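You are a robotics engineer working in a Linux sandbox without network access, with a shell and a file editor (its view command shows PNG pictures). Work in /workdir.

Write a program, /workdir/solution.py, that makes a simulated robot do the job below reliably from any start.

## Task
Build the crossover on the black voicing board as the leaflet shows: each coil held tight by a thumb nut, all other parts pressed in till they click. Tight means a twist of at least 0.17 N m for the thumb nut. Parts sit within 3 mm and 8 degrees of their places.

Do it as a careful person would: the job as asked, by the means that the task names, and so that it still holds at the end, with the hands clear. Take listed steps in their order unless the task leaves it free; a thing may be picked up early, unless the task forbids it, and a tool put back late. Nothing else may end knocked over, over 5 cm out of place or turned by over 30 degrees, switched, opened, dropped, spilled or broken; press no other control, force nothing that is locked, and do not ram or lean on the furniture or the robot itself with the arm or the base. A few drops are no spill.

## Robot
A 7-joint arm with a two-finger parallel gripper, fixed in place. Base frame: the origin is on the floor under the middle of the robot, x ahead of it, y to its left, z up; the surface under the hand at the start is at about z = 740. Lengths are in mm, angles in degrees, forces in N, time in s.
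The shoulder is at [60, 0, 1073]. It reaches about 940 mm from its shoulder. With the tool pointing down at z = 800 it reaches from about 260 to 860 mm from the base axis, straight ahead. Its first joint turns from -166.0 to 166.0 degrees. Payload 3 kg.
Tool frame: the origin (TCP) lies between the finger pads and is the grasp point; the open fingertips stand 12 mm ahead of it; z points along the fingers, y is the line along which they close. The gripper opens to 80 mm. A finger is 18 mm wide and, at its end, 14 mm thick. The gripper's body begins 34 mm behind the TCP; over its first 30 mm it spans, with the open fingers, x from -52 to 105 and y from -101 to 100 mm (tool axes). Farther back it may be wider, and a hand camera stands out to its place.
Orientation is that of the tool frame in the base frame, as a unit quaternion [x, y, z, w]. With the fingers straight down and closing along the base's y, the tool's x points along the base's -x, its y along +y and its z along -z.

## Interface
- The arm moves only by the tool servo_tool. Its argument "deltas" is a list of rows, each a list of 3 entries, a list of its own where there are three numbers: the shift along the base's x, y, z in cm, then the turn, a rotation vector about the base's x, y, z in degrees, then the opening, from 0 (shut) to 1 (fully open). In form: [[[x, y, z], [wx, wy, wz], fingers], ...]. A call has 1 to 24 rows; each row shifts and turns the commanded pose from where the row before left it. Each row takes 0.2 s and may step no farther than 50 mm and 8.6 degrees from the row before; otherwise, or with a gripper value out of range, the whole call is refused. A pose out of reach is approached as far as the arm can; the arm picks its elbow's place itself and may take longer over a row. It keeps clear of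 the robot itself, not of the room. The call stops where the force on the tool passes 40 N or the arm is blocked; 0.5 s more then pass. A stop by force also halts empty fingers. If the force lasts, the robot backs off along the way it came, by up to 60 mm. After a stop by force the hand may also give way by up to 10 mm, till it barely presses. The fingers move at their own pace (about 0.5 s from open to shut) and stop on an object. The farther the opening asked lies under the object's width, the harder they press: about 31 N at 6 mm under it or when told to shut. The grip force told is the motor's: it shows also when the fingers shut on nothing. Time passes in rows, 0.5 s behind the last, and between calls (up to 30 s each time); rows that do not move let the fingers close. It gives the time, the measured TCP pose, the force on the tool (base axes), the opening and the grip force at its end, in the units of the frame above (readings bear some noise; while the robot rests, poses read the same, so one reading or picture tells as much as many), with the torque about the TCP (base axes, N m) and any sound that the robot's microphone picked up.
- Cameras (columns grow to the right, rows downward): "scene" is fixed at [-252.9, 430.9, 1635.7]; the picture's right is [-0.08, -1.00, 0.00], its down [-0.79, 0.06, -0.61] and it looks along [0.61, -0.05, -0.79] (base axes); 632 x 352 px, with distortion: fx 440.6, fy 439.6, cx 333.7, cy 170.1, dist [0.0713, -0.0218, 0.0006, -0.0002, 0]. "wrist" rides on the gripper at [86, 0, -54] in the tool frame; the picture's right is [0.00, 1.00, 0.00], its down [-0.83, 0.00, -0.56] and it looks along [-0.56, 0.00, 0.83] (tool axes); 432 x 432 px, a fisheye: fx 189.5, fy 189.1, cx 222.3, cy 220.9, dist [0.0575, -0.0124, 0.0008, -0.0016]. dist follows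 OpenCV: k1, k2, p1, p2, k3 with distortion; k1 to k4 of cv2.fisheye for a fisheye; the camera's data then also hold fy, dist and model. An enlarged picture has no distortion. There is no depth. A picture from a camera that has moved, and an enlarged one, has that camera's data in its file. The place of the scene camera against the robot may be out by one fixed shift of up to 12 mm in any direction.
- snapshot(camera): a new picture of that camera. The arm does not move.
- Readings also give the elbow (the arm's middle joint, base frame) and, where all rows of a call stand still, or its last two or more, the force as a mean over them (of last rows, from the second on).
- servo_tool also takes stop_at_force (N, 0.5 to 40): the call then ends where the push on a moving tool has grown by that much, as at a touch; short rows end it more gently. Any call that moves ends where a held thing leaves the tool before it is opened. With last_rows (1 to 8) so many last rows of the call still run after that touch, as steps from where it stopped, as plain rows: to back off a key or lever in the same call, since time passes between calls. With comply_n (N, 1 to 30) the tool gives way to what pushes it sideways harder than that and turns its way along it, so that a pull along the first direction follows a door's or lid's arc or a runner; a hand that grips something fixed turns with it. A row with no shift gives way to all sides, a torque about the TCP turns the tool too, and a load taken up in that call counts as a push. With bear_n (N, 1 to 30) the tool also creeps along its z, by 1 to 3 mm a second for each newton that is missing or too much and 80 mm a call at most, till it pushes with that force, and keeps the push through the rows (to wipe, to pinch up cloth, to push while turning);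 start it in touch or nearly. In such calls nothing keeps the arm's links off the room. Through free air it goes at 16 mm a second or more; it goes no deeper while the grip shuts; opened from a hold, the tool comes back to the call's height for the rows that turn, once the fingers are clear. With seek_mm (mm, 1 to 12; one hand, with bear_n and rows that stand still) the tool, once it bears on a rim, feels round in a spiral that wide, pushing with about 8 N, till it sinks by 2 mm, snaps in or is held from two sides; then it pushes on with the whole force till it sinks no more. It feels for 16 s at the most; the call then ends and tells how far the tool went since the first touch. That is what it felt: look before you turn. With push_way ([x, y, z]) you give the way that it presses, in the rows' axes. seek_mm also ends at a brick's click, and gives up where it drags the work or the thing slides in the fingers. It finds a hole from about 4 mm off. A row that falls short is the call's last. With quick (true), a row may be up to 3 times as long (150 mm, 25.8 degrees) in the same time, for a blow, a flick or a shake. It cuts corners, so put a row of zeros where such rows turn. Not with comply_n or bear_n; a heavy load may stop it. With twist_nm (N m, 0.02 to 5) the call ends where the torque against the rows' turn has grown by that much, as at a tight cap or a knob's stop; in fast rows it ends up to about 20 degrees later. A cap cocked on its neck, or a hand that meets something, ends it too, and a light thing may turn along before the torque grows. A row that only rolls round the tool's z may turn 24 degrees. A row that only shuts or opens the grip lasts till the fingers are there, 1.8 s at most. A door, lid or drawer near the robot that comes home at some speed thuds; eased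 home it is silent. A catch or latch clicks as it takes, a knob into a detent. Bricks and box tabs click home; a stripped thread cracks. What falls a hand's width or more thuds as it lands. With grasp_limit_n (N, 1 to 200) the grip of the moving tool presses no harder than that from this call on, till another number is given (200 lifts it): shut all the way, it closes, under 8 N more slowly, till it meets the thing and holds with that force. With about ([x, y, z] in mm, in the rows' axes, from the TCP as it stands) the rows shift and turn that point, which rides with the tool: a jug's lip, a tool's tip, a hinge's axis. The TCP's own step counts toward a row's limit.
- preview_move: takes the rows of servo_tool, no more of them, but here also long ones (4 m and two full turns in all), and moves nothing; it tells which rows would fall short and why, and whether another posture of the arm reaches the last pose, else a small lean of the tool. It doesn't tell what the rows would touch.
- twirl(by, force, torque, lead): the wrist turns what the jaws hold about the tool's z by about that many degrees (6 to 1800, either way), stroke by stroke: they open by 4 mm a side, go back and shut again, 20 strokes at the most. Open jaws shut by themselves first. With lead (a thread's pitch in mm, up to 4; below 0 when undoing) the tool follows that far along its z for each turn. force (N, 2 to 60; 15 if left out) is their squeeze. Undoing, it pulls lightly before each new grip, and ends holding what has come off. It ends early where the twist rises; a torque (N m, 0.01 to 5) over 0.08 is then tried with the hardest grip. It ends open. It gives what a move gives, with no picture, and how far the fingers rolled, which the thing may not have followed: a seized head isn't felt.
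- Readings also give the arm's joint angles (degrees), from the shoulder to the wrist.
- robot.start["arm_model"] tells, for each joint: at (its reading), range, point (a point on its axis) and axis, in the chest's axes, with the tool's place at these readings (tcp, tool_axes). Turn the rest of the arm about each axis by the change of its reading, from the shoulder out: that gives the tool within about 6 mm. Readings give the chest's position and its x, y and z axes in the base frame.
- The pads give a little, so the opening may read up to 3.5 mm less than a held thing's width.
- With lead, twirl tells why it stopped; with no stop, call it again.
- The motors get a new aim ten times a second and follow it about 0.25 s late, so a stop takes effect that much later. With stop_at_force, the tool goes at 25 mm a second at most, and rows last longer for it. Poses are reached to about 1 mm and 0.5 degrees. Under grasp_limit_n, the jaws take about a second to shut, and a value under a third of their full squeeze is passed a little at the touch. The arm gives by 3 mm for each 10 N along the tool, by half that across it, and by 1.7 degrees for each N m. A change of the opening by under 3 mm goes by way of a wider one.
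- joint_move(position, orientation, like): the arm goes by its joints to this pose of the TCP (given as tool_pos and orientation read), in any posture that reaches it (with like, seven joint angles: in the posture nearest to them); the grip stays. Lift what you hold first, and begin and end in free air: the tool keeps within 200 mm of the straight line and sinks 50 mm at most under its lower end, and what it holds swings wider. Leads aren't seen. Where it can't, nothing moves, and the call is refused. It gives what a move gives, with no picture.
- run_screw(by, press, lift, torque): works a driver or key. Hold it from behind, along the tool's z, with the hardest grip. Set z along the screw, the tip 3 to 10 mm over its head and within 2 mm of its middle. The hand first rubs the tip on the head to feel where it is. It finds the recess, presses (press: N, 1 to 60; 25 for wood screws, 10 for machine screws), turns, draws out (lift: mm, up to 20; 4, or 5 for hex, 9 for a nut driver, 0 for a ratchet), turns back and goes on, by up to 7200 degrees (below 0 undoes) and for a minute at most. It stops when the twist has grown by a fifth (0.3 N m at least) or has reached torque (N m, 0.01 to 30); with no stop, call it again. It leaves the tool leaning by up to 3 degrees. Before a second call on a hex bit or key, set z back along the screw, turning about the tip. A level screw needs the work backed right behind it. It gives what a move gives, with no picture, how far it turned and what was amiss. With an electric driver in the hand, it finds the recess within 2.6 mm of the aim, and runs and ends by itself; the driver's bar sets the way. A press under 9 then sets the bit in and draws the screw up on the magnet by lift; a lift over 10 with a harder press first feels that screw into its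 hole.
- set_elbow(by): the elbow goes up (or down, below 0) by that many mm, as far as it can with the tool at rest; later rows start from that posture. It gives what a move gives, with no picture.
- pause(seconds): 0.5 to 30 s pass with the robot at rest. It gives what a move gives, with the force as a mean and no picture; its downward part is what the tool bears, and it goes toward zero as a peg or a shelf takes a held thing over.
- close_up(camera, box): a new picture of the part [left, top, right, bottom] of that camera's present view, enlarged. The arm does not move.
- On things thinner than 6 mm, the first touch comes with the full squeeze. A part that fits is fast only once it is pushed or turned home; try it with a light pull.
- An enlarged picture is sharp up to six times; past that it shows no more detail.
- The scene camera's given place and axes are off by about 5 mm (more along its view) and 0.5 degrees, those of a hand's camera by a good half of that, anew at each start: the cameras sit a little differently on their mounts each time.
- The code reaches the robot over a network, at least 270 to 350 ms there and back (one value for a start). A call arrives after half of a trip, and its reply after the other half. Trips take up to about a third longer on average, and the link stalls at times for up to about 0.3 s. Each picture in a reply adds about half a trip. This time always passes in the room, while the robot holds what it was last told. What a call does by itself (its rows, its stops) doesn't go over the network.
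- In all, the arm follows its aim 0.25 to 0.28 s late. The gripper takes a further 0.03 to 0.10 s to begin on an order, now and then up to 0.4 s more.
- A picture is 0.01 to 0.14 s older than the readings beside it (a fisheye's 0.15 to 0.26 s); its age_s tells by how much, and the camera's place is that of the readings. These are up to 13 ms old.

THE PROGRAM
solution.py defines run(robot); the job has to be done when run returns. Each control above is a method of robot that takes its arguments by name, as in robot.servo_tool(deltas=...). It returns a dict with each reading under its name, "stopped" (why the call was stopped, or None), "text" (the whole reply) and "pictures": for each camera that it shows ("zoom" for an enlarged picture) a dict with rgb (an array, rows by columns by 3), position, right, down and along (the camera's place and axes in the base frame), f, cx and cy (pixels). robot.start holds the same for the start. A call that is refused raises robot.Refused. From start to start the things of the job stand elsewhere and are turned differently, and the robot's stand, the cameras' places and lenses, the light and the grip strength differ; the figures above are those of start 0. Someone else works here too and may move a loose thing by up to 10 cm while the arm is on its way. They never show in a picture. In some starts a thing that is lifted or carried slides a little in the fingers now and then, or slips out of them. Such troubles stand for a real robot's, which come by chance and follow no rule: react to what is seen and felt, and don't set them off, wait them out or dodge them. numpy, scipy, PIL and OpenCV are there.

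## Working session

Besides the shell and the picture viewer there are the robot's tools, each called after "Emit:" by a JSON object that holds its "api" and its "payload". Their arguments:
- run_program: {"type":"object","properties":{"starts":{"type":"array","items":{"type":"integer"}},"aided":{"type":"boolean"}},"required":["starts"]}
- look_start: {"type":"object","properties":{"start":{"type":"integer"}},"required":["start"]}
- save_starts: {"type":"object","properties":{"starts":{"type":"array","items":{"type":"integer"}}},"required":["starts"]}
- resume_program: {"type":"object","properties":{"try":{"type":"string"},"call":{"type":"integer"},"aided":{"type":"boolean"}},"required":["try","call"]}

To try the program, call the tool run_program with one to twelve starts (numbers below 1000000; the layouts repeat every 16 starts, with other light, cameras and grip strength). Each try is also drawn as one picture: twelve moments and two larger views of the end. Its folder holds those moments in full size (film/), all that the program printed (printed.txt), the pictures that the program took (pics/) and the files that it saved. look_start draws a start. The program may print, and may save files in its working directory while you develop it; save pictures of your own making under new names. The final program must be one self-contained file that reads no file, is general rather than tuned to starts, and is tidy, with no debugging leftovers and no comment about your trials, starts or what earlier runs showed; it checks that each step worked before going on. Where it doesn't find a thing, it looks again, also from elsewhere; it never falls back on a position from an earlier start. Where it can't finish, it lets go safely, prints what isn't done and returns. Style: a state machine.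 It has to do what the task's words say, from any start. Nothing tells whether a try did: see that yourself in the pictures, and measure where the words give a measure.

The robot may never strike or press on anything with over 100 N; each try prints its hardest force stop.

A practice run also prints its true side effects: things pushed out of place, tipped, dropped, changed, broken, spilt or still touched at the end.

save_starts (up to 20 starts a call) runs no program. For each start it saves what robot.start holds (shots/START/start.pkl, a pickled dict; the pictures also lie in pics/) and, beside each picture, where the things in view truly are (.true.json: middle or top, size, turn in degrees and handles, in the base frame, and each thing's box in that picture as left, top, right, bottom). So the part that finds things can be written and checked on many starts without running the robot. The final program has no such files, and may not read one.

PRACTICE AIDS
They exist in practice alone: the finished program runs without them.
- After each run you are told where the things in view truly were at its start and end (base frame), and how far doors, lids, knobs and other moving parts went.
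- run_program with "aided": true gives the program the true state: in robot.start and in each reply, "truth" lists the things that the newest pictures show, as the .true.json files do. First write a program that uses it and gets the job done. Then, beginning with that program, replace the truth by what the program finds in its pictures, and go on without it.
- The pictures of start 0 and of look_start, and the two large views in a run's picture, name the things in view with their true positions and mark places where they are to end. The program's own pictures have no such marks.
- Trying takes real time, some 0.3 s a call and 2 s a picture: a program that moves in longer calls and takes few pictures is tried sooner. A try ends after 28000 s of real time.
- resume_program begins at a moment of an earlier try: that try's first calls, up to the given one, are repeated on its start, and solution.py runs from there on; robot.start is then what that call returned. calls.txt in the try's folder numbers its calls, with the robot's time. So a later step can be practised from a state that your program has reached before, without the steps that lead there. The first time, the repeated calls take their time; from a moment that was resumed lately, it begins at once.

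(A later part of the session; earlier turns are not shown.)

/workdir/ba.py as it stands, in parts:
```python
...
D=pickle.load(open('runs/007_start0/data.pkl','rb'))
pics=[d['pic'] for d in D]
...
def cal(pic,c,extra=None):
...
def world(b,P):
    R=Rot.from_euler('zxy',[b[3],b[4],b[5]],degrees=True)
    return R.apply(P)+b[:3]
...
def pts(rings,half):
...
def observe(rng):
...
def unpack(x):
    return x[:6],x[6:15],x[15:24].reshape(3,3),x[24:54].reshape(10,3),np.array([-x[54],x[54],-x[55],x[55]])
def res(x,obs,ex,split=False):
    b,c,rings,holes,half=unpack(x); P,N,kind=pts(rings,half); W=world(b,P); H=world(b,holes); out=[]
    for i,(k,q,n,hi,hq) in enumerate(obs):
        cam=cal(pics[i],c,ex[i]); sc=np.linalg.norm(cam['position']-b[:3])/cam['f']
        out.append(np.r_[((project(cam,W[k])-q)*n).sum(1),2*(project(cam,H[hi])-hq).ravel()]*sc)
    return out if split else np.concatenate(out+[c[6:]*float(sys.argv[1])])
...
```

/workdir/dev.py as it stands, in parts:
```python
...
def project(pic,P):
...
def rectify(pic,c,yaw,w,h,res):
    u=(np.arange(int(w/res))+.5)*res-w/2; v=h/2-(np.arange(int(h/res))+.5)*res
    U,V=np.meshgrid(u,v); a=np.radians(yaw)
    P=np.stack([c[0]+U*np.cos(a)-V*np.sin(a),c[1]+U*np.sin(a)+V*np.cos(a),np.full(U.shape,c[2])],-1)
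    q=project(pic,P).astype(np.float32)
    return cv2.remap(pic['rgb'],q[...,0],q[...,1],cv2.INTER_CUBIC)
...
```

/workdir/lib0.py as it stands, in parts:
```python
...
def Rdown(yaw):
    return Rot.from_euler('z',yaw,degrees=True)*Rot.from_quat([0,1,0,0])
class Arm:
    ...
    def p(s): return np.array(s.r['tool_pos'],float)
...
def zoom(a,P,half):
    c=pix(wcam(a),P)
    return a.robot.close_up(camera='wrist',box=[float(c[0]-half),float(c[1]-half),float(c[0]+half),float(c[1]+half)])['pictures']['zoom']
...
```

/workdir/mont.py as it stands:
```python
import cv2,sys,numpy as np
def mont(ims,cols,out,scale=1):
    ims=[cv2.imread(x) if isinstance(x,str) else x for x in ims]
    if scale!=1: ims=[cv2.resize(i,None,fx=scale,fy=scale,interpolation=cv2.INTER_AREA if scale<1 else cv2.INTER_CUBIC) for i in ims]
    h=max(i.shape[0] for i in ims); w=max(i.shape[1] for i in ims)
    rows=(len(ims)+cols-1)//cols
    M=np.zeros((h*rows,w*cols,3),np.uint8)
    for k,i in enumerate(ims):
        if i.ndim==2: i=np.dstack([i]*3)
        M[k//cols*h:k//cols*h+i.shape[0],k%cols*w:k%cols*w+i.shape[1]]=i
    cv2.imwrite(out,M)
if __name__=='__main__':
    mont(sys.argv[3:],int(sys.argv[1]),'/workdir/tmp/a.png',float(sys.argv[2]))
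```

```bash
cd /workdir; cat > ba2.py <<'E'
src=open('ba.py').read().split('for rng in (5')[0]
import sys; sys.argv=['',0.01]
exec(src)
b,c=pickle.load(open('tmp/ba.pkl','rb'))
rings=np.array([[-108,60,29.6],[-25,60,24.6],[45,60,19.6]])
holes=np.array([[-90,-6,8],[-60,-6,8],[-19.25,-6,8],[3.25,-6,8],[42.5,-6,8],[57.5,-6,8],[117,62,8],[127,62,8],[117,2,8],[127,2,8.]])
geo=np.r_[rings.ravel(),holes.ravel(),160,100]
np.set_printoptions(precision=2,suppress=True,linewidth=150)
obs=observe(3)
for name,free in (('all',np.arange(15)),('nof',[0,1,2,3,6,7,8,9,10,11,13,14]),('nof,c',[0,1,2,3,6,7,8,9,10,11]),('f',[0,1,2,3,6,7,8,9,10,11,12])):
    def full(y):
        x=np.zeros(15); x[free]=y; return np.r_[x,geo]
    s=least_squares(lambda y:res(full(y),obs,ex),np.r_[b,c][free],loss='cauchy',f_scale=.2)
    print(name,full(s.x)[:15],np.median(abs(s.fun)))
    if name=='all': X=full(s.x)
# per view shifts
for i in range(len(pics)):
    o=[obs[i]]; p0=pics
    def r1(e):
        b,c,rings,holes,half=unpack(X); P,N,kind=pts(rings,half); k,q,n,hi,hq=obs[i]
        cam=cal(pics[i],c,np.r_[e[:3],0,0,e[3]]); sc=np.linalg.norm(cam['position']-b[:3])/cam['f']
        return np.r_[((project(cam,world(b,P[k]))-q)*n).sum(1),2*(project(cam,world(b,holes[hi]))-hq).ravel()]*sc
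    s=least_squares(r1,np.zeros(4),loss='cauchy',f_scale=.1)
    print(i,pics[i]['f'],s.x,round(np.median(abs(s.fun)),3),len(s.fun),np.round(D[i]['r']['joint angles']))
E
python3 ba2.py
```

```text
all [360.9  381.86 757.7  -44.84   0.15  -0.12  -2.76  -2.42  -6.02  -0.18   0.48  -0.57  -0.05  -0.39  -0.33] 0.11531168442132049
nof [360.9  381.88 757.8  -44.83   0.     0.    -2.77  -2.4   -6.2   -0.17   0.49  -0.59   0.    -0.38  -0.35] 0.12291002572802444
nof,c [360.9  381.85 757.47 -44.81   0.     0.    -2.76  -2.38  -5.87  -0.21   0.56  -0.62   0.     0.     0.  ] 0.14610451728201812
f [360.9  381.85 757.46 -44.82   0.     0.    -2.77  -2.36  -5.67  -0.2    0.57  -0.6   -0.07   0.     0.  ] 0.14703820805075662
0 297.8 [ 0.03 -0.08 -0.    0.02] 0.127 155 [ 45.   7.   6. 124.   2.  69.   5.]
1 726.9 [ 0.1  -0.14 -0.28  0.1 ] 0.079 94 [ 45.   7.   6. 124.   2.  69.   5.]
2 784.7 [ 0.15  0.11 -0.56 -0.02] 0.029 96 [ 45.   7.   6. 124.   2.  69.   5.]
3 723.7 [-0.21  0.1   0.37  0.08] 0.037 63 [ 45.   7.   6. 124.   2.  69.   5.]
4 298.2 [-0.58 -0.26  0.57  0.11] 0.165 108 [ 46. -12.   7. 152.   2.  39.   6.]
5 297.9 [-0.03 -0.01  0.1  -0.04] 0.13 169 [ 43.  -1.  11. 138.  12.  49.  55.]
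6 327.6 [ 0.1  -0.   -0.18 -0.07] 0.082 188 [ 40.  -3.   9. 138.  29.  44.  83.]
7 772.8 [ 0.05 -0.19 -0.19  0.12] 0.059 71 [ 40.  -3.   9. 138.  29.  44.  83.]
8 840.6 [ 0.13  0.05 -0.13 -0.06] 0.019 87 [ 40.  -3.   9. 138.  29.  44.  83.]
9 792.3 [-0.1   0.06 -0.13  0.01] 0.05 71 [ 40.  -3.   9. 138.  29.  44.  83.]
10 219.2 [ 0.03 -0.13  0.16  0.03] 0.118 104 [ 39.  22.   7. 112.  11.  74.  20.]
11 559.5 [ 0.02 -0.06  0.13  0.01] 0.087 97 [ 39.  22.   7. 112.  11.  74.  20.]
12 642.1 [-0.03 -0.06 -0.39 -0.06] 0.022 84 [ 39.  22.   7. 112.  11.  74.  20.]
13 563.3 [-0.15 -0.01  0.17 -0.04] 0.022 54 [ 39.  22.   7. 112.  11.  74.  20.]
14 297.9 [ 0.05 -0.1  -0.06 -0.17] 0.118 82 [ 38.  -2.  12. 138.  -9.  51. -44.]
15 328.1 [-0.08  0.01  0.4  -0.01] 0.084 151 [ 40.  -3.  15. 137. -27.  47. -77.]
16 786.6 [-0.   -0.05 -0.01  0.04] 0.078 101 [ 40.  -3.  15. 137. -27.  47. -77.]
17 841.7 [-0.12  0.11 -0.49 -0.09] 0.03 94 [ 40.  -3.  15. 137. -27.  47. -77.]
18 774.6 [-0.16  0.03  0.49 -0.06] 0.042 54 [ 40.  -3.  15. 137. -27.  47. -77.]
19 327.6 [ 0.    0.12  0.23 -0.01] 0.092 177 [  41.   -6.   10.  145.  -22.   26. -130.]
20 786.6 [-0.05  0.05 -0.23  0.04] 0.081 96 [  41.   -6.   10.  145.  -22.   26. -130.]
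21 841.7 [ 0.04  0.08 -0.28 -0.03] 0.018 85 [  41.   -6.   10.  145.  -22.   26. -130.]
22 774.6 [-0.07  0.05  0.32 -0.11] 0.038 56 [  41.   -6.   10.  145.  -22.   26. -130.]
23 342.5 [-0.1  -0.21 -0.29 -0.  ] 0.089 167 [  41.   14.   10.  116.   -3.   50. -172.]
24 235.9 [-0.11  0.05  0.37  0.04] 0.082 119 [ 56.   7.   4. 133. -32.  52. -52.]
25 611.3 [-0.01 -0.05 -0.02  0.1 ] 0.076 107 [ 56.   7.   4. 133. -32.  52. -52.]
26 670.8 [ 0.01  0.1  -0.36 -0.02] 0.021 97 [ 56.   7.   4. 133. -32.  52. -52.]
27 595.3 [-0.12  0.05  0.4   0.09] 0.046 66 [ 56.   7.   4. 133. -32.  52. -52.]
28 441.4 [-0.16 -0.11  0.31  0.03] 0.115 189 [ 56. -10.  -4. 130.   1.  75.   6.]
29 726.1 [ 0.04  0.16  0.16 -0.07] 0.039 23 [ 53.  26.  -3. 108.   4.  76.   3.]
30 731.7 [ 0.22 -0.35  0.88  0.08] 0.091 51 [ 53.  26.  -3. 108.   4.  76.   3.]
31 885.7 [ 0.11  0.18 -0.05 -0.16] 0.028 6 [ 53.  26.  -3. 108.   4.  76.   3.]
32 884.5 [ 0.25  0.17 -0.31 -0.28] 0.028 60 [ 53.  26.  -3. 108.   4.  76.   3.]
33 894.1 [ 0.09 -0.04  1.05  0.01] 0.006 6 [ 53.  26.  -3. 108.   4.  76.   3.]
34 891.7 [-0.07  0.25  0.13 -0.01] 0.018 60 [ 53.  26.  -3. 108.   4.  76.   3.]
35 747.4 [0.09 0.07 0.21 0.1 ] 0.026 20 [ 53.  26.  -3. 108.   4.  76.   3.]
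36 752.6 [-0.39  0.18  0.9  -0.15] 0.061 36 [ 53.  26.  -3. 108.   4.  76.   3.]
```

```bash
cd /workdir; cat > ba3.py <<'E'
src=open('ba.py').read().split('for rng in (5')[0]
import sys; sys.argv=['',0.01]
exec(src)
b,c=pickle.load(open('tmp/ba.pkl','rb'))
rings=np.array([[-108.5,60,29.6],[-25,60,24.6],[45,60,19.6]])
holes=np.array([[-90.3,-6,8],[-60.3,-6,8],[-19.25,-6,8],[3.25,-6,8],[42.5,-6,8],[57.5,-6,8],[117,62,8],[127,62,8],[117,2,8],[127,2,8.]])
geo=np.r_[rings.ravel(),holes.ravel(),160,100]
np.set_printoptions(precision=2,suppress=True,linewidth=150)
obs=observe(3)
from functools import partial
def proj2(cam,P,k):
    d=P-cam['position']; x,y,z=d@cam['right'],d@cam['down'],d@cam['along']
    r=np.hypot(x,y)+1e-9; th=np.arctan2(r,z); th2=th*(1+k[0]/100+k[1]/100*th**2); s=np.tan(th2)/r
    return np.stack([cam['cx']+cam['f']*x*s*(1+k[2]/100),cam['cy']+cam['f']*y*s],-1)
def res2(x,split=False):
    b,c,rings,holes,half=unpack(x); P,N,kind=pts(rings,half); W=world(b,P); H=world(b,holes); out=[]
    for i,(k,q,n,hi,hq) in enumerate(obs):
        cam=cal(pics[i],c,ex[i]); sc=np.linalg.norm(cam['position']-b[:3])/cam['f']
        out.append(np.r_[((proj2(cam,W[k],x[56:])-q)*n).sum(1),2*(proj2(cam,H[hi],x[56:])-hq).ravel()]*sc)
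    return out if split else np.concatenate(out)
x0=np.r_[b[:4],0,0,c[:6],0,0,0,geo,0,0,0]
base=[0,1,2,3,6,7,8,9,10,11,13,14]+list(range(15,56))
for name,free in (('nof',base),('f',base+[12]),('k0',base+[56]),('k01',base+[56,57,58])):
    def full(y):
        x=x0.copy(); x[free]=y; return x
    s=least_squares(lambda y:res2(full(y)),x0[free],loss='cauchy',f_scale=.15,max_nfev=15)
    X=full(s.x)
    print(name,X[:15],X[54:],round(np.median(abs(s.fun)),4),round(s.cost,2)); print(X[15:24],X[24:54:3],X[25:54:3],X[26:54:3])
E
python3 ba3.py
```

```text
nof [360.95 381.89 757.94 -44.86   0.     0.    -2.72  -2.53  -6.25  -0.22   0.47  -0.52   0.    -0.39  -0.32] [159.8   99.75   0.     0.     0.  ] 0.075 18.27
[-108.28   59.95   29.62  -24.99   59.94   24.62   45.13   59.93   19.61] [-90.21 -60.17 -19.32   3.15  42.4   57.4  116.9  126.89 116.91 126.87] [-6.06 -6.06 -6.07 -6.06 -6.08 -6.06 61.93 61.9   1.89  1.91] [7.92 7.92 8.03 7.98 8.07 8.08 8.08 8.16 8.1  8.2 ]
f [360.92 381.89 757.94 -44.87   0.     0.    -2.76  -2.44  -6.14  -0.18   0.48  -0.51  -0.56  -0.4   -0.32] [160.62 100.27   0.     0.     0.  ] 0.0714 17.77
[-108.83   60.24   29.77  -25.1    60.25   24.75   45.37   60.24   19.71] [-90.65 -60.46 -19.4    3.18  42.65  57.74 117.48 127.53 117.5  127.51] [-6.1  -6.1  -6.1  -6.09 -6.1  -6.08 62.23 62.21  1.91  1.9 ] [7.94 7.95 8.02 7.97 8.02 8.05 8.15 8.21 8.16 8.26]
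k0 [360.92 381.89 757.95 -44.86   0.     0.    -2.76  -2.43  -5.63  -0.18   0.48  -0.53   0.    -0.4   -0.32] [160.59 100.19  -0.59   0.     0.  ] 0.0721 17.63
[-108.75   60.21   29.77  -25.07   60.18   24.72   45.32   60.17   19.69] [-90.55 -60.38 -19.38   3.18  42.6   57.68 117.39 127.45 117.4  127.41] [-6.09 -6.08 -6.09 -6.08 -6.09 -6.07 62.19 62.17  1.91  1.9 ] [7.93 7.93 8.01 7.95 8.02 8.02 8.15 8.21 8.15 8.25]
k01 [360.92 381.89 757.97 -44.87   0.     0.    -2.75  -2.45  -5.89  -0.19   0.48  -0.5    0.    -0.4   -0.32] [160.66 100.25  -0.59   0.16  -0.02] 0.0715 17.55
[-108.81   60.25   29.78  -25.09   60.23   24.74   45.36   60.23   19.7 ] [-90.62 -60.43 -19.39   3.19  42.65  57.73 117.47 127.54 117.48 127.49] [-6.09 -6.09 -6.09 -6.09 -6.1  -6.08 62.21 62.21  1.9   1.9 ] [7.93 7.93 8.01 7.95 8.01 8.02 8.16 8.2  8.17 8.26]
```

```bash
cd /workdir; cat > sweep.py <<'E'
src=open('ba.py').read().split('for rng in (5')[0]
import sys; sys.argv=['',0.01]
exec(src)
b=np.array([360.95,381.89,757.94,-44.86,0,0]); c=np.array([-2.72,-2.53,-6.25,-.22,.47,-.52,0,-.39,-.32])
cams=[dict(cal(p,c),rgb=p['rgb']) for p in pics if p['f']>500]
def sweep(u,v,z,w=40,h=30,res=0.125):
    C=world(b,[u,v,z]); ims=[]
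    for cam in cams:
        q=project(cam,C)
        if q.min()>30 and q.max()<400: ims.append(rectify(cam,C,b[3],w,h,res))
    im=np.median(ims,0).astype(np.uint8)[:,:,::-1].copy()
    im=np.clip(im*1.5,0,255).astype(np.uint8)
    for x in range(-15,16,5):
        for y in range(-10,11,5): cv2.circle(im,(int((x+w/2)/res),int((y+h/2)/res)),1,(0,0,255),-1)
    cv2.putText(im,f'{u},{v},{z} n{len(ims)}',(3,14),0,.5,(255,255,0))
    return im
ims=[]
for u,v,zs in ((-136,-2,(6,8,10,12)),(136,-58,(6,8,10,12)),(-33,-70,(4,8,12,14)),(35,-70,(4,8,12,14)),(-25,60,(30,32,34,36))):
    ims+=[sweep(u,v,z) for z in zs]
mont(ims,4,'tmp/a.png')
E
python3 sweep.py
```

```text
(no output)
```

View /workdir/tmp/a.png

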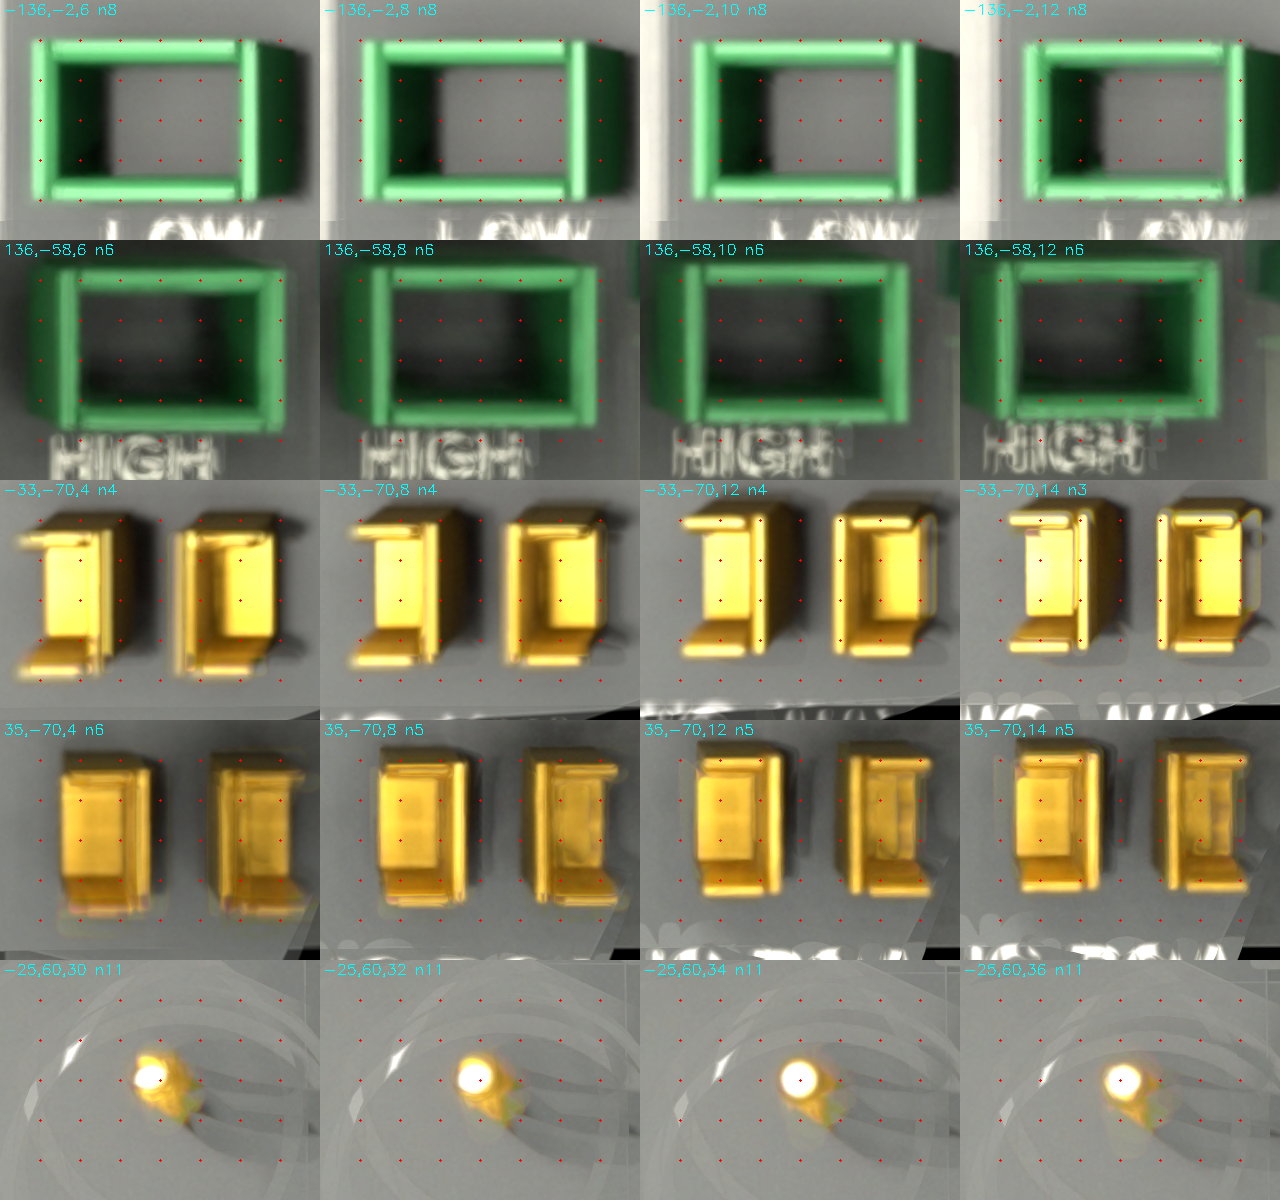

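```bash
cd /workdir; cat > lib1.py <<'E'
import sys,pickle
np.set_printoptions(precision=2,suppress=True,linewidth=170)
BOARD=np.array([360.95,381.89,757.94]); BY=-44.86
def onb(u,v,z=0): return BOARD+Rot.from_euler('z',BY,degrees=True).apply([u,v,z])
def show(a,tag,p=None,R=None):
    r=a.r
    extra={k:v for k,v in r.items() if k not in('text','pictures','truth','tool_pos','orientation','contact_force','ft_torque','gripper_width','grasp_force','joint angles','elbow','chest position','chest axes','time_s',"joints allow a turn about the tool's z of") and v is not None}
    print(tag,r['time_s'],a.p if p is None else a.p-p,'' if R is None else (a.R*R.inv()).as_rotvec(degrees=True),'F',r['contact_force'],'T',r['ft_torque'],'w',r['gripper_width'],r['grasp_force'],extra)
def move(a,p,R,still=0,step=45,**k):
    rows=a.rows(p,R,step)+[[[0,0,0],[0,0,0],a.open]]*still
    for i in range(0,len(rows),24): a.r=a.robot.servo_tool(deltas=rows[i:i+24],**k)
def rel(a,d,n=1,still=0,**k):
    a.r=a.robot.servo_tool(deltas=[[list(np.array(d)/10/n),[0,0,0],a.open]]*n+[[[0,0,0],[0,0,0],a.open]]*still,**k)
def grip(a,w,**k):
    a.open=w/80; rel(a,[0,0,0],**k)
E
cat lib0.py lib1.py > solution.py; cat >> solution.py <<'E'
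def run(robot):
    sys.stdout=open('log.txt','w',buffering=1)
    a=Arm(robot)
    R=Rdown(24); p=np.array([200,312,800.])
    a.open=30/80
    for i in range(5):
        move(a,p,R); show(a,'a',p,R)
    rel(a,[0,0,0]); show(a,'zero',p,R)
    rel(a,[0,0,0],5); show(a,'zero5',p,R)
    for i in range(4): rel(a,[.3,0,0]); show(a,'x.3',p,R)
    for i in range(4): rel(a,[-.3,0,0]); show(a,'x-.3',p,R)
    p[2]=754
    move(a,p,R,step=15); show(a,'down',p,R)
    move(a,p,R); show(a,'down',p,R)
    grip(a,0); show(a,'grip',p,R)
    zoom(a,a.p,60)
    rel(a,[0,0,60],3); show(a,'up')
    zoom(a,a.p,60)
    R=Rdown(BY); p=onb(-68,-68,40)
    move(a,p+[0,0,30],R)
    for i in range(3):
        move(a,p,R); show(a,'over',p,R)
    p=onb(-68,-68,0)
    rel(a,[0,0,-30],15,stop_at_force=4); show(a,'touch',p,R)
    zoom(a,a.p,60)
    for i in range(16):
        rel(a,[0,0,-1.5],1,still=2); show(a,'push',p,R)
        if a.r['contact_force'][2]>32: break
    print(a.r['text'])
    grip(a,24); show(a,'open',p,R)
    rel(a,[0,0,60],3)
    zoom(a,onb(-68,-68,5),50)
    print([t for t in robot.snapshot(camera='wrist')['truth']['things'] if 'resis' in t['name']])
E
```

```text
(no output)
```

Emit:
{"api": "run_program", "payload": {"starts": [0], "aided": true}}

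```text
start 0: the program crashed; ended at 58 s after 44 calls; force stops 0; side effects: none; picture: runs/008_start0/film.png
truly, at the start (base frame, mm): cream coil middle [199.0, 693.0, 753.0], turned -158.0 degrees; orange coil middle [273.0, 619.0, 751.0], turned 54.0 degrees; grey coil middle [147.0, 461.0, 749.0], turned 80.0 degrees; white resistor middle [200.0, 312.0, 746.0], turned -156.0 degrees; green resistor middle [363.0, 559.0, 746.0], turned -51.0 degrees; white resistor middle [411.0, 119.0, 746.0], turned 105.0 degrees; terminal block middle [623.0, 78.0, 752.0], turned -47.0 degrees; terminal block middle [451.0, 222.0, 752.0], turned 121.0 degrees; terminal block middle [498.0, 83.0, 752.0], turned -162.0 degrees; thumb nut middle [177.0, 517.0, 747.0], turned 141.0 degrees; thumb nut middle [117.0, 363.0, 747.0], turned 30.0 degrees; thumb nut middle [101.0, 516.0, 747.0], turned 5.0 degrees; red capacitor middle [585.0, 263.0, 767.0], turned -45.0 degrees; blue capacitor middle [635.0, 214.0, 764.0], turned -45.0 degrees; yellow capacitor middle [596.0, 177.0, 762.0], turned -45.0 degrees; round capacitor middle [547.0, 227.0, 770.0], turned -45.0 degrees
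truly, at the end (base frame, mm): cream coil middle [199.0, 693.0, 753.0], turned -158.0 degrees; orange coil middle [273.0, 619.0, 751.0], turned 54.0 degrees; grey coil middle [147.0, 461.0, 749.0], turned 80.0 degrees; white resistor middle [264.0, 382.0, 768.0], turned 135.0 degrees; green resistor middle [363.0, 559.0, 746.0], turned -51.0 degrees; white resistor middle [411.0, 119.0, 746.0], turned 105.0 degrees; terminal block middle [451.0, 222.0, 752.0], turned 121.0 degrees; thumb nut middle [177.0, 517.0, 747.0], turned 141.0 degrees; thumb nut middle [117.0, 363.0, 747.0], turned 30.0 degrees; thumb nut middle [101.0, 516.0, 747.0], turned 5.0 degrees; red capacitor middle [585.0, 263.0, 767.0], turned -45.0 degrees; blue capacitor middle [635.0, 214.0, 764.0], turned -45.0 degrees; round capacitor middle [547.0, 227.0, 770.0], turned -45.0 degrees; leaflet middle [525.0, 586.0, 873.0], turned -41.0 degrees
Traceback (most recent call last):
  File "solution.py", line 95, in run
    print([t for t in robot.snapshot(camera='wrist')['truth']['things'] if 'resis' in t['name']])
                      ~~~~~~~~~~~~~~~~~~~~~~~~~~~~~~~~~~~~~~~^^^^^^^^^^
TypeError: list indices must be integers or slices, not str
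```

```bash
cd /workdir; d=$(ls -d runs/* | tail -1); cat $d/log.txt; python3 mont.py 4 0.75 $d/pics/*zoom.png
```

```text
a 2.4 [-0.6 -1.5  0.7] [-0.2  -0.16 -0.23] F [0.5, 0.1, 0.3] T [0.04, 0.02, 0.03] w 29.6 0.1 {}
a 3.5 [-0.2  0.2 -0.2] [-0.07  0.34  0.24] F [-0.2, 0.1, 0.2] T [-0.02, -0.02, 0.0] w 29.6 0.1 {}
a 4.6 [ 0.7  0.  -0.4] [ 0.41 -0.26  0.35] F [-0.1, 0.2, -0.7] T [0.0, 0.0, -0.05] w 29.6 0.1 {}
a 5.6 [-0.2  0.3  0.3] [-0.2  -0.16 -0.23] F [-0.1, -0.4, -0.3] T [-0.02, 0.0, 0.01] w 29.6 0.0 {}
a 6.7 [0.8 0.4 0.6] [-0.07  0.34 -0.23] F [-0.2, 0.2, 0.2] T [-0.02, 0.03, 0.0] w 29.6 0.1 {}
zero 7.8 [0.8 0.3 0.7] [-0.07  0.34 -0.23] F [0.1, -0.5, 0.0] T [0.01, -0.01, -0.01] w 29.6 0.0 {'mean force': [-0.22, 0.24, -0.02]}
zero5 9.7 [0.7 0.3 0.7] [-0.07  0.34 -0.23] F [0.1, 0.2, 0.4] T [0.04, 0.01, 0.03] w 29.6 0.1 {'mean force': [0.08, 0.03, -0.11]}
x.3 10.8 [ 0.9  0.3 -0.6] [-0.07  0.34 -0.23] F [-0.9, -0.4, 0.0] T [0.01, 0.02, 0.0] w 29.6 0.3 {}
x.3 11.9 [ 0.8  0.2 -0.6] [-0.07  0.34 -0.23] F [0.5, -0.2, 0.1] T [-0.01, 0.03, -0.01] w 29.6 0.0 {}
x.3 13.0 [ 0.8  0.2 -0.6] [-0.07  0.34 -0.23] F [0.7, 0.3, 0.5] T [0.03, 0.0, -0.01] w 29.6 0.0 {}
x.3 14.0 [ 1.7  0.2 -0.4] [-0.07  0.34 -0.23] F [0.5, 0.0, -0.2] T [0.0, 0.03, 0.02] w 29.6 0.0 {}
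x-.3 15.2 [0.6 0.1 0.4] [-0.07  0.34 -0.23] F [-0.1, -0.2, 0.6] T [0.0, 0.01, -0.05] w 29.6 0.0 {}
x-.3 16.3 [0.6 0.2 0.4] [-0.07  0.34 -0.23] F [0.0, -0.6, -0.3] T [0.0, 0.0, -0.02] w 29.6 0.0 {}
x-.3 17.4 [ 0.7  0.3 -0.6] [-0.07  0.34 -0.23] F [0.7, 0.5, 0.1] T [0.0, 0.0, -0.02] w 29.6 0.1 {}
x-.3 18.5 [-0.3  0.2 -0.4] [-0.07  0.34 -0.23] F [-0.1, 0.1, 0.2] T [-0.02, 0.0, 0.0] w 29.6 0.1 {}
down 20.1 [ 0.3 -0.1  2.6] [ 0.38 -0.15  0.35] F [0.3, -0.3, 0.9] T [-0.04, 0.01, -0.01] w 29.6 0.0 {}
down 21.3 [ 0.6 -0.1 -0.7] [-0.2  -0.16 -0.35] F [-0.7, 0.9, 0.4] T [0.0, -0.01, -0.03] w 29.6 0.1 {}
grip 22.5 [ 0.5  0.  -0.7] [-0.2  -0.16 -0.23] F [-0.6, 0.5, -0.3] T [-0.01, 0.03, 0.04] w 11.2 30.8 {'mean force': [-0.11, -0.13, 0.14]}
up 24.5 [200.2 310.2 813.2]  F [0.5, -0.5, 0.7] T [-0.02, 0.0, 0.02] w 11.2 31.3 {}
over 28.8 [ 1.52 -0.06  1.56] [ 0.19  0.17 -0.42] F [-0.4, 0.1, 0.8] T [-0.01, -0.01, -0.04] w 11.2 30.4 {}
over 29.9 [ 0.22  0.94 -0.24] [ 0.12 -0.3   0.09] F [-0.1, 0.4, 0.0] T [-0.02, 0.0, 0.02] w 11.2 30.5 {}
over 30.9 [-0.08 -0.06 -0.04] [-0.38  0.28  0.09] F [1.4, -0.8, 1.0] T [-0.01, -0.01, 0.03] w 11.2 30.7 {}
touch 33.9 [-0.38  0.34 23.56] [-0.27  0.24  0.09] F [1.7, -1.3, 1.2] T [0.05, 0.02, -0.02] w 11.2 31.0 {'stopped': "stopped in row 10: the force on the tool changed by as much as was asked; the commanded pose now lies on the row's line, as far along as the tool got", 'stopped in row 10': "the force on the tool changed by as much as was asked; the commanded pose now lies on the row's line, as far along as the tool got"}
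push 35.8 [-0.48  0.24 23.36] [-0.17  0.19 -0.06] F [2.9, -2.3, 2.1] T [0.02, 0.03, 0.01] w 11.2 31.2 {'mean force': [2.5, -0.98, 1.98]}
push 37.3 [-0.28 -0.16 22.66] [ 0.06 -0.15 -0.17] F [1.9, -1.9, 4.6] T [-0.02, 0.01, -0.03] w 11.2 31.5 {'mean force': [1.39, -2.52, 5.4]}
push 38.8 [ 0.02  0.14 20.96] [-0.09 -0.21 -0.17] F [-1.3, -1.6, 6.8] T [0.01, 0.02, 0.0] w 11.2 30.4 {'mean force': [-0.62, -1.93, 6.46]}
push 40.4 [ 0.02  0.14 20.66] [ 0.06 -0.15 -0.17] F [-1.3, 1.4, 7.4] T [-0.01, -0.01, -0.01] w 11.2 30.9 {'mean force': [-0.99, 0.92, 6.4]}
push 41.9 [-0.08 -0.16 19.26] [ 0.02 -0.26 -0.17] F [1.6, 0.3, 7.2] T [0.04, 0.01, 0.02] w 11.2 31.2 {'mean force': [1.55, -0.15, 8.02]}
push 43.3 [-0.08  0.04 17.46] [ 0.02 -0.26 -0.17] F [2.2, -0.1, 7.3] T [0.05, 0.01, -0.04] w 11.2 31.0 {'mean force': [1.88, 0.16, 7.16], 'heard': 'snap'}
push 44.8 [ 0.02  0.04 17.36] [ 0.02 -0.26 -0.17] F [-1.3, -1.5, 13.0] T [-0.03, 0.0, -0.06] w 11.2 30.8 {'mean force': [-1.77, -1.32, 12.47]}
push 46.3 [ 0.02  0.04 17.36] [-0.04 -0.11 -0.17] F [0.7, -4.9, 15.1] T [-0.03, 0.02, -0.02] w 11.2 31.0 {'mean force': [0.42, -5.07, 15.57]}
push 47.8 [ 0.02  0.14 17.26] [ 0.06 -0.15 -0.17] F [-2.8, -5.5, 19.1] T [-0.02, 0.03, -0.01] w 11.2 31.5 {'mean force': [-2.87, -5.37, 19.04]}
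push 49.3 [ 0.02  0.14 17.26] [ 0.02 -0.26 -0.27] F [-0.9, -7.6, 20.9] T [-0.1, -0.02, 0.0] w 11.2 31.1 {'mean force': [-0.63, -6.85, 21.24]}
push 50.8 [ 0.02  0.14 17.16] [ 0.06 -0.15 -0.17] F [-3.8, -8.9, 26.4] T [0.03, 0.14, 0.01] w 11.2 30.9 {'mean force': [-3.96, -8.11, 27.06]}
push 52.2 [ 0.02  0.14 17.16] [ 0.06 -0.15 -0.17] F [-4.2, -8.3, 29.6] T [-0.14, -0.08, -0.02] w 11.2 31.0 {'mean force': [-4.4, -8.91, 29.8]}
push 53.8 [ 0.02  0.24 17.16] [ 0.06 -0.15 -0.17] F [-5.7, -10.1, 33.4] T [-0.05, 0.08, 0.02] w 11.2 30.9 {'mean force': [-4.35, -9.65, 32.03]}
time_s: 53.8
tool_pos: [264.8, 381.9, 775.1]
orientation: [0.383, 0.924, 0.001, 0.001]
contact_force: [-5.7, -10.1, 33.4]
mean force: [-4.35, -9.65, 32.03]
ft_torque: [-0.05, 0.08, 0.02]
gripper_width: 11.2
grasp_force: 30.9
joint angles: [65.3, 20.3, -2.6, 148.0, 3.8, 11.6, 104.1]
elbow: [143.1, 169.5, 1340.3]
joints allow a turn about the tool's z of: [60.0, -360.0]
chest position: [-0.5, -0.6, 1073.0]
chest axes: [[1.0, 0.0, 0.0004], [0.0, 1.0, 0.0006], [-0.0004, -0.0006, 1.0]]
open 55.5 [ 0.02  0.74 16.26] [ 0.06 -0.15 -0.17] F [1.0, 0.4, -0.6] T [0.02, 0.01, 0.01] w 24.5 0.1 {'mean force': [-0.09, -0.1, 0.52]}
```

View /workdir/tmp/a.png

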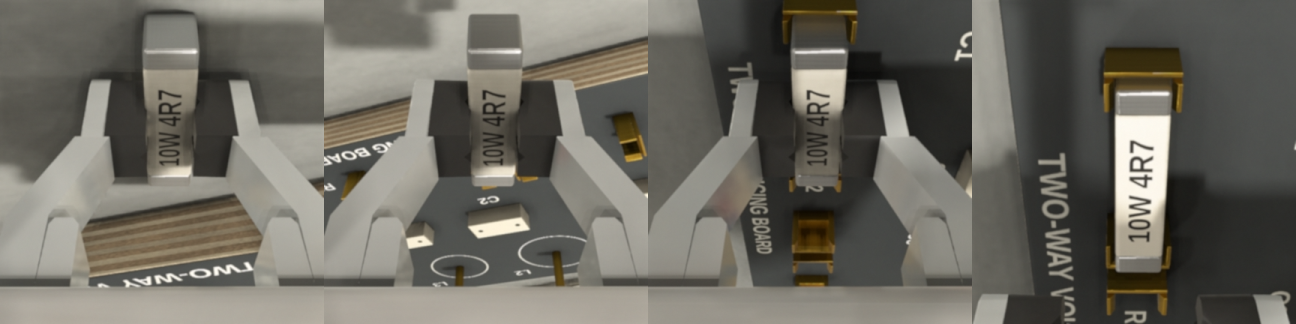

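```bash
cd /workdir; cat >> lib1.py <<'E'
def sync(a): a.cp=a.p; a.cR=a.R
def mv(a,p,R=None,still=2,step=45,**k):
    R=a.cR if R is None else R
    d=np.array(p,float)-a.cp; w=(R*a.cR.inv()).as_rotvec(degrees=True)
    n=int(max(1,np.ceil(np.linalg.norm(d)/step),np.ceil(np.linalg.norm(w)/8)))
    rows=[[list(d/n/10),list(w/n),a.open]]*n+[[[0,0,0],[0,0,0],a.open]]*still
    for i in range(0,len(rows),24): a.r=a.robot.servo_tool(deltas=rows[i:i+24],**k)
    a.cp=np.array(p,float); a.cR=R
    if a.r['stopped']: a.cp=a.p; 
def fine(a,p,R):
    mv(a,p,R)
    for i in range(3):
        e=p-a.p; w=(R*a.R.inv()).as_rotvec(degrees=True)
        if abs(e).max()<.6 and abs(w).max()<.45: break
        show(a,' corr',p,R)
        a.cp=a.cp-e*(abs(e)>.6); a.cR=Rot.from_rotvec(-w*(abs(w)>.45),degrees=True)*a.cR
        mv(a,p,R)
def s2(a,tag,p):
    r=a.r; print(tag,a.p-p,r.get('mean force',r['contact_force']),r['ft_torque'],r['gripper_width'],r.get('heard',''),(r['stopped'] or '')[:60])
def pick(a,P,yaw,w):
    R=Rdown(yaw); P=np.array(P,float); a.open=min(1,w/80)
    mv(a,[P[0],P[1],860],R); fine(a,P+[0,0,25],R); mv(a,P,step=10,stop_at_force=8); grip(a,0); s2(a,'grip',P); zoom(a,a.p,60); mv(a,[P[0],P[1],860])
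def put(a,P,yaw,h,w,fmax=25):
    R=Rdown(yaw); mv(a,[P[0],P[1],860],R); fine(a,P+[0,0,h],R); s2(a,'over',P)
    mv(a,P-[0,0,1],step=2,still=0,stop_at_force=4); s2(a,'touch',P)
    for i in range(16):
        mv(a,a.cp-[0,0,2]); s2(a,'push',P)
        if a.r['contact_force'][2]>fmax: break
    zoom(a,a.p,60)
    if w: grip(a,w); mv(a,[P[0],P[1],860])
def truth(a,name):
    print([(t['centre'],t['yaw'],t['tilt'],t['foot_top_z']) for t in a.robot.snapshot(camera='wrist')['truth'] if name in t['name']])
E
cat lib0.py lib1.py > solution.py; cat >> solution.py <<'E'
def run(robot):
    sys.stdout=open('log.txt','w',buffering=1)
    a=Arm(robot); sync(a)
    mv(a,[400,200,950],Rdown(18))
    pick(a,[498,83,740+23],18,34); put(a,onb(-136,-52,23),BY+180,14,26); truth(a,'termi')
    pick(a,[585,263,779],135,40); put(a,onb(-75,-6,8+24),BY+180,12,32); truth(a,'red')
    pick(a,[547,227,785],135-90,40); put(a,onb(122,62,8+30),BY+90,12,36); truth(a,'round')
    pick(a,[273,619,755],45,70); put(a,onb(-25,60,15),BY+90,40,60,8); truth(a,'orange')
    pick(a,[177,517,755],45,44); P=onb(-25,60,22+15); put(a,P,BY+90,18,0,5)
    for i in range(4):
        a.r=robot.twirl(by=720,lead=1.0,torque=0.25); print(a.r['text'].split('chest pos')[0]); s2(a,'twirl',P); zoom(a,a.p,60); truth(a,'nut')
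E
```

```text
(no output)
```

Emit:
{"api": "run_program", "payload": {"starts": [0], "aided": true}}

```text
start 0: the program ran to its end; ended at 314 s after 133 calls; force stops 1, the hardest at 40 N; side effects: none; picture: runs/009_start0/film.png
truly, at the start (base frame, mm): cream coil middle [199.0, 693.0, 753.0], turned -158.0 degrees; orange coil middle [273.0, 619.0, 751.0], turned 54.0 degrees; grey coil middle [147.0, 461.0, 749.0], turned 80.0 degrees; white resistor middle [200.0, 312.0, 746.0], turned -156.0 degrees; green resistor middle [363.0, 559.0, 746.0], turned -51.0 degrees; white resistor middle [411.0, 119.0, 746.0], turned 105.0 degrees; terminal block middle [623.0, 78.0, 752.0], turned -47.0 degrees; terminal block middle [451.0, 222.0, 752.0], turned 121.0 degrees; terminal block middle [498.0, 83.0, 752.0], turned -162.0 degrees; thumb nut middle [177.0, 517.0, 747.0], turned 141.0 degrees; thumb nut middle [117.0, 363.0, 747.0], turned 30.0 degrees; thumb nut middle [101.0, 516.0, 747.0], turned 5.0 degrees; red capacitor middle [585.0, 263.0, 767.0], turned -45.0 degrees; blue capacitor middle [635.0, 214.0, 764.0], turned -45.0 degrees; yellow capacitor middle [596.0, 177.0, 762.0], turned -45.0 degrees; round capacitor middle [547.0, 227.0, 770.0], turned -45.0 degrees
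truly, at the end (base frame, mm): cream coil middle [199.0, 693.0, 753.0], turned -158.0 degrees; orange coil middle [385.0, 442.0, 769.0], turned 55.0 degrees; grey coil middle [147.0, 461.0, 749.0], turned 80.0 degrees; white resistor middle [200.0, 312.0, 746.0], turned -156.0 degrees; green resistor middle [363.0, 559.0, 746.0], turned -51.0 degrees; white resistor middle [411.0, 119.0, 746.0], turned 105.0 degrees; terminal block middle [623.0, 78.0, 752.0], turned -47.0 degrees; terminal block middle [451.0, 222.0, 752.0], turned 121.0 degrees; terminal block middle [229.0, 443.0, 770.0], turned -45.0 degrees; thumb nut middle [421.0, 429.0, 765.0], turned 83.0 degrees; thumb nut middle [117.0, 363.0, 747.0], turned 30.0 degrees; thumb nut middle [101.0, 516.0, 747.0], turned 5.0 degrees; red capacitor middle [279.0, 416.0, 768.0], turned -46.0 degrees; yellow capacitor middle [596.0, 177.0, 762.0], turned -45.0 degrees; round capacitor middle [491.0, 339.0, 782.0], turned -45.0 degrees; round capacitor middle [528.0, 166.0, 768.0], turned 8.0 degrees
```

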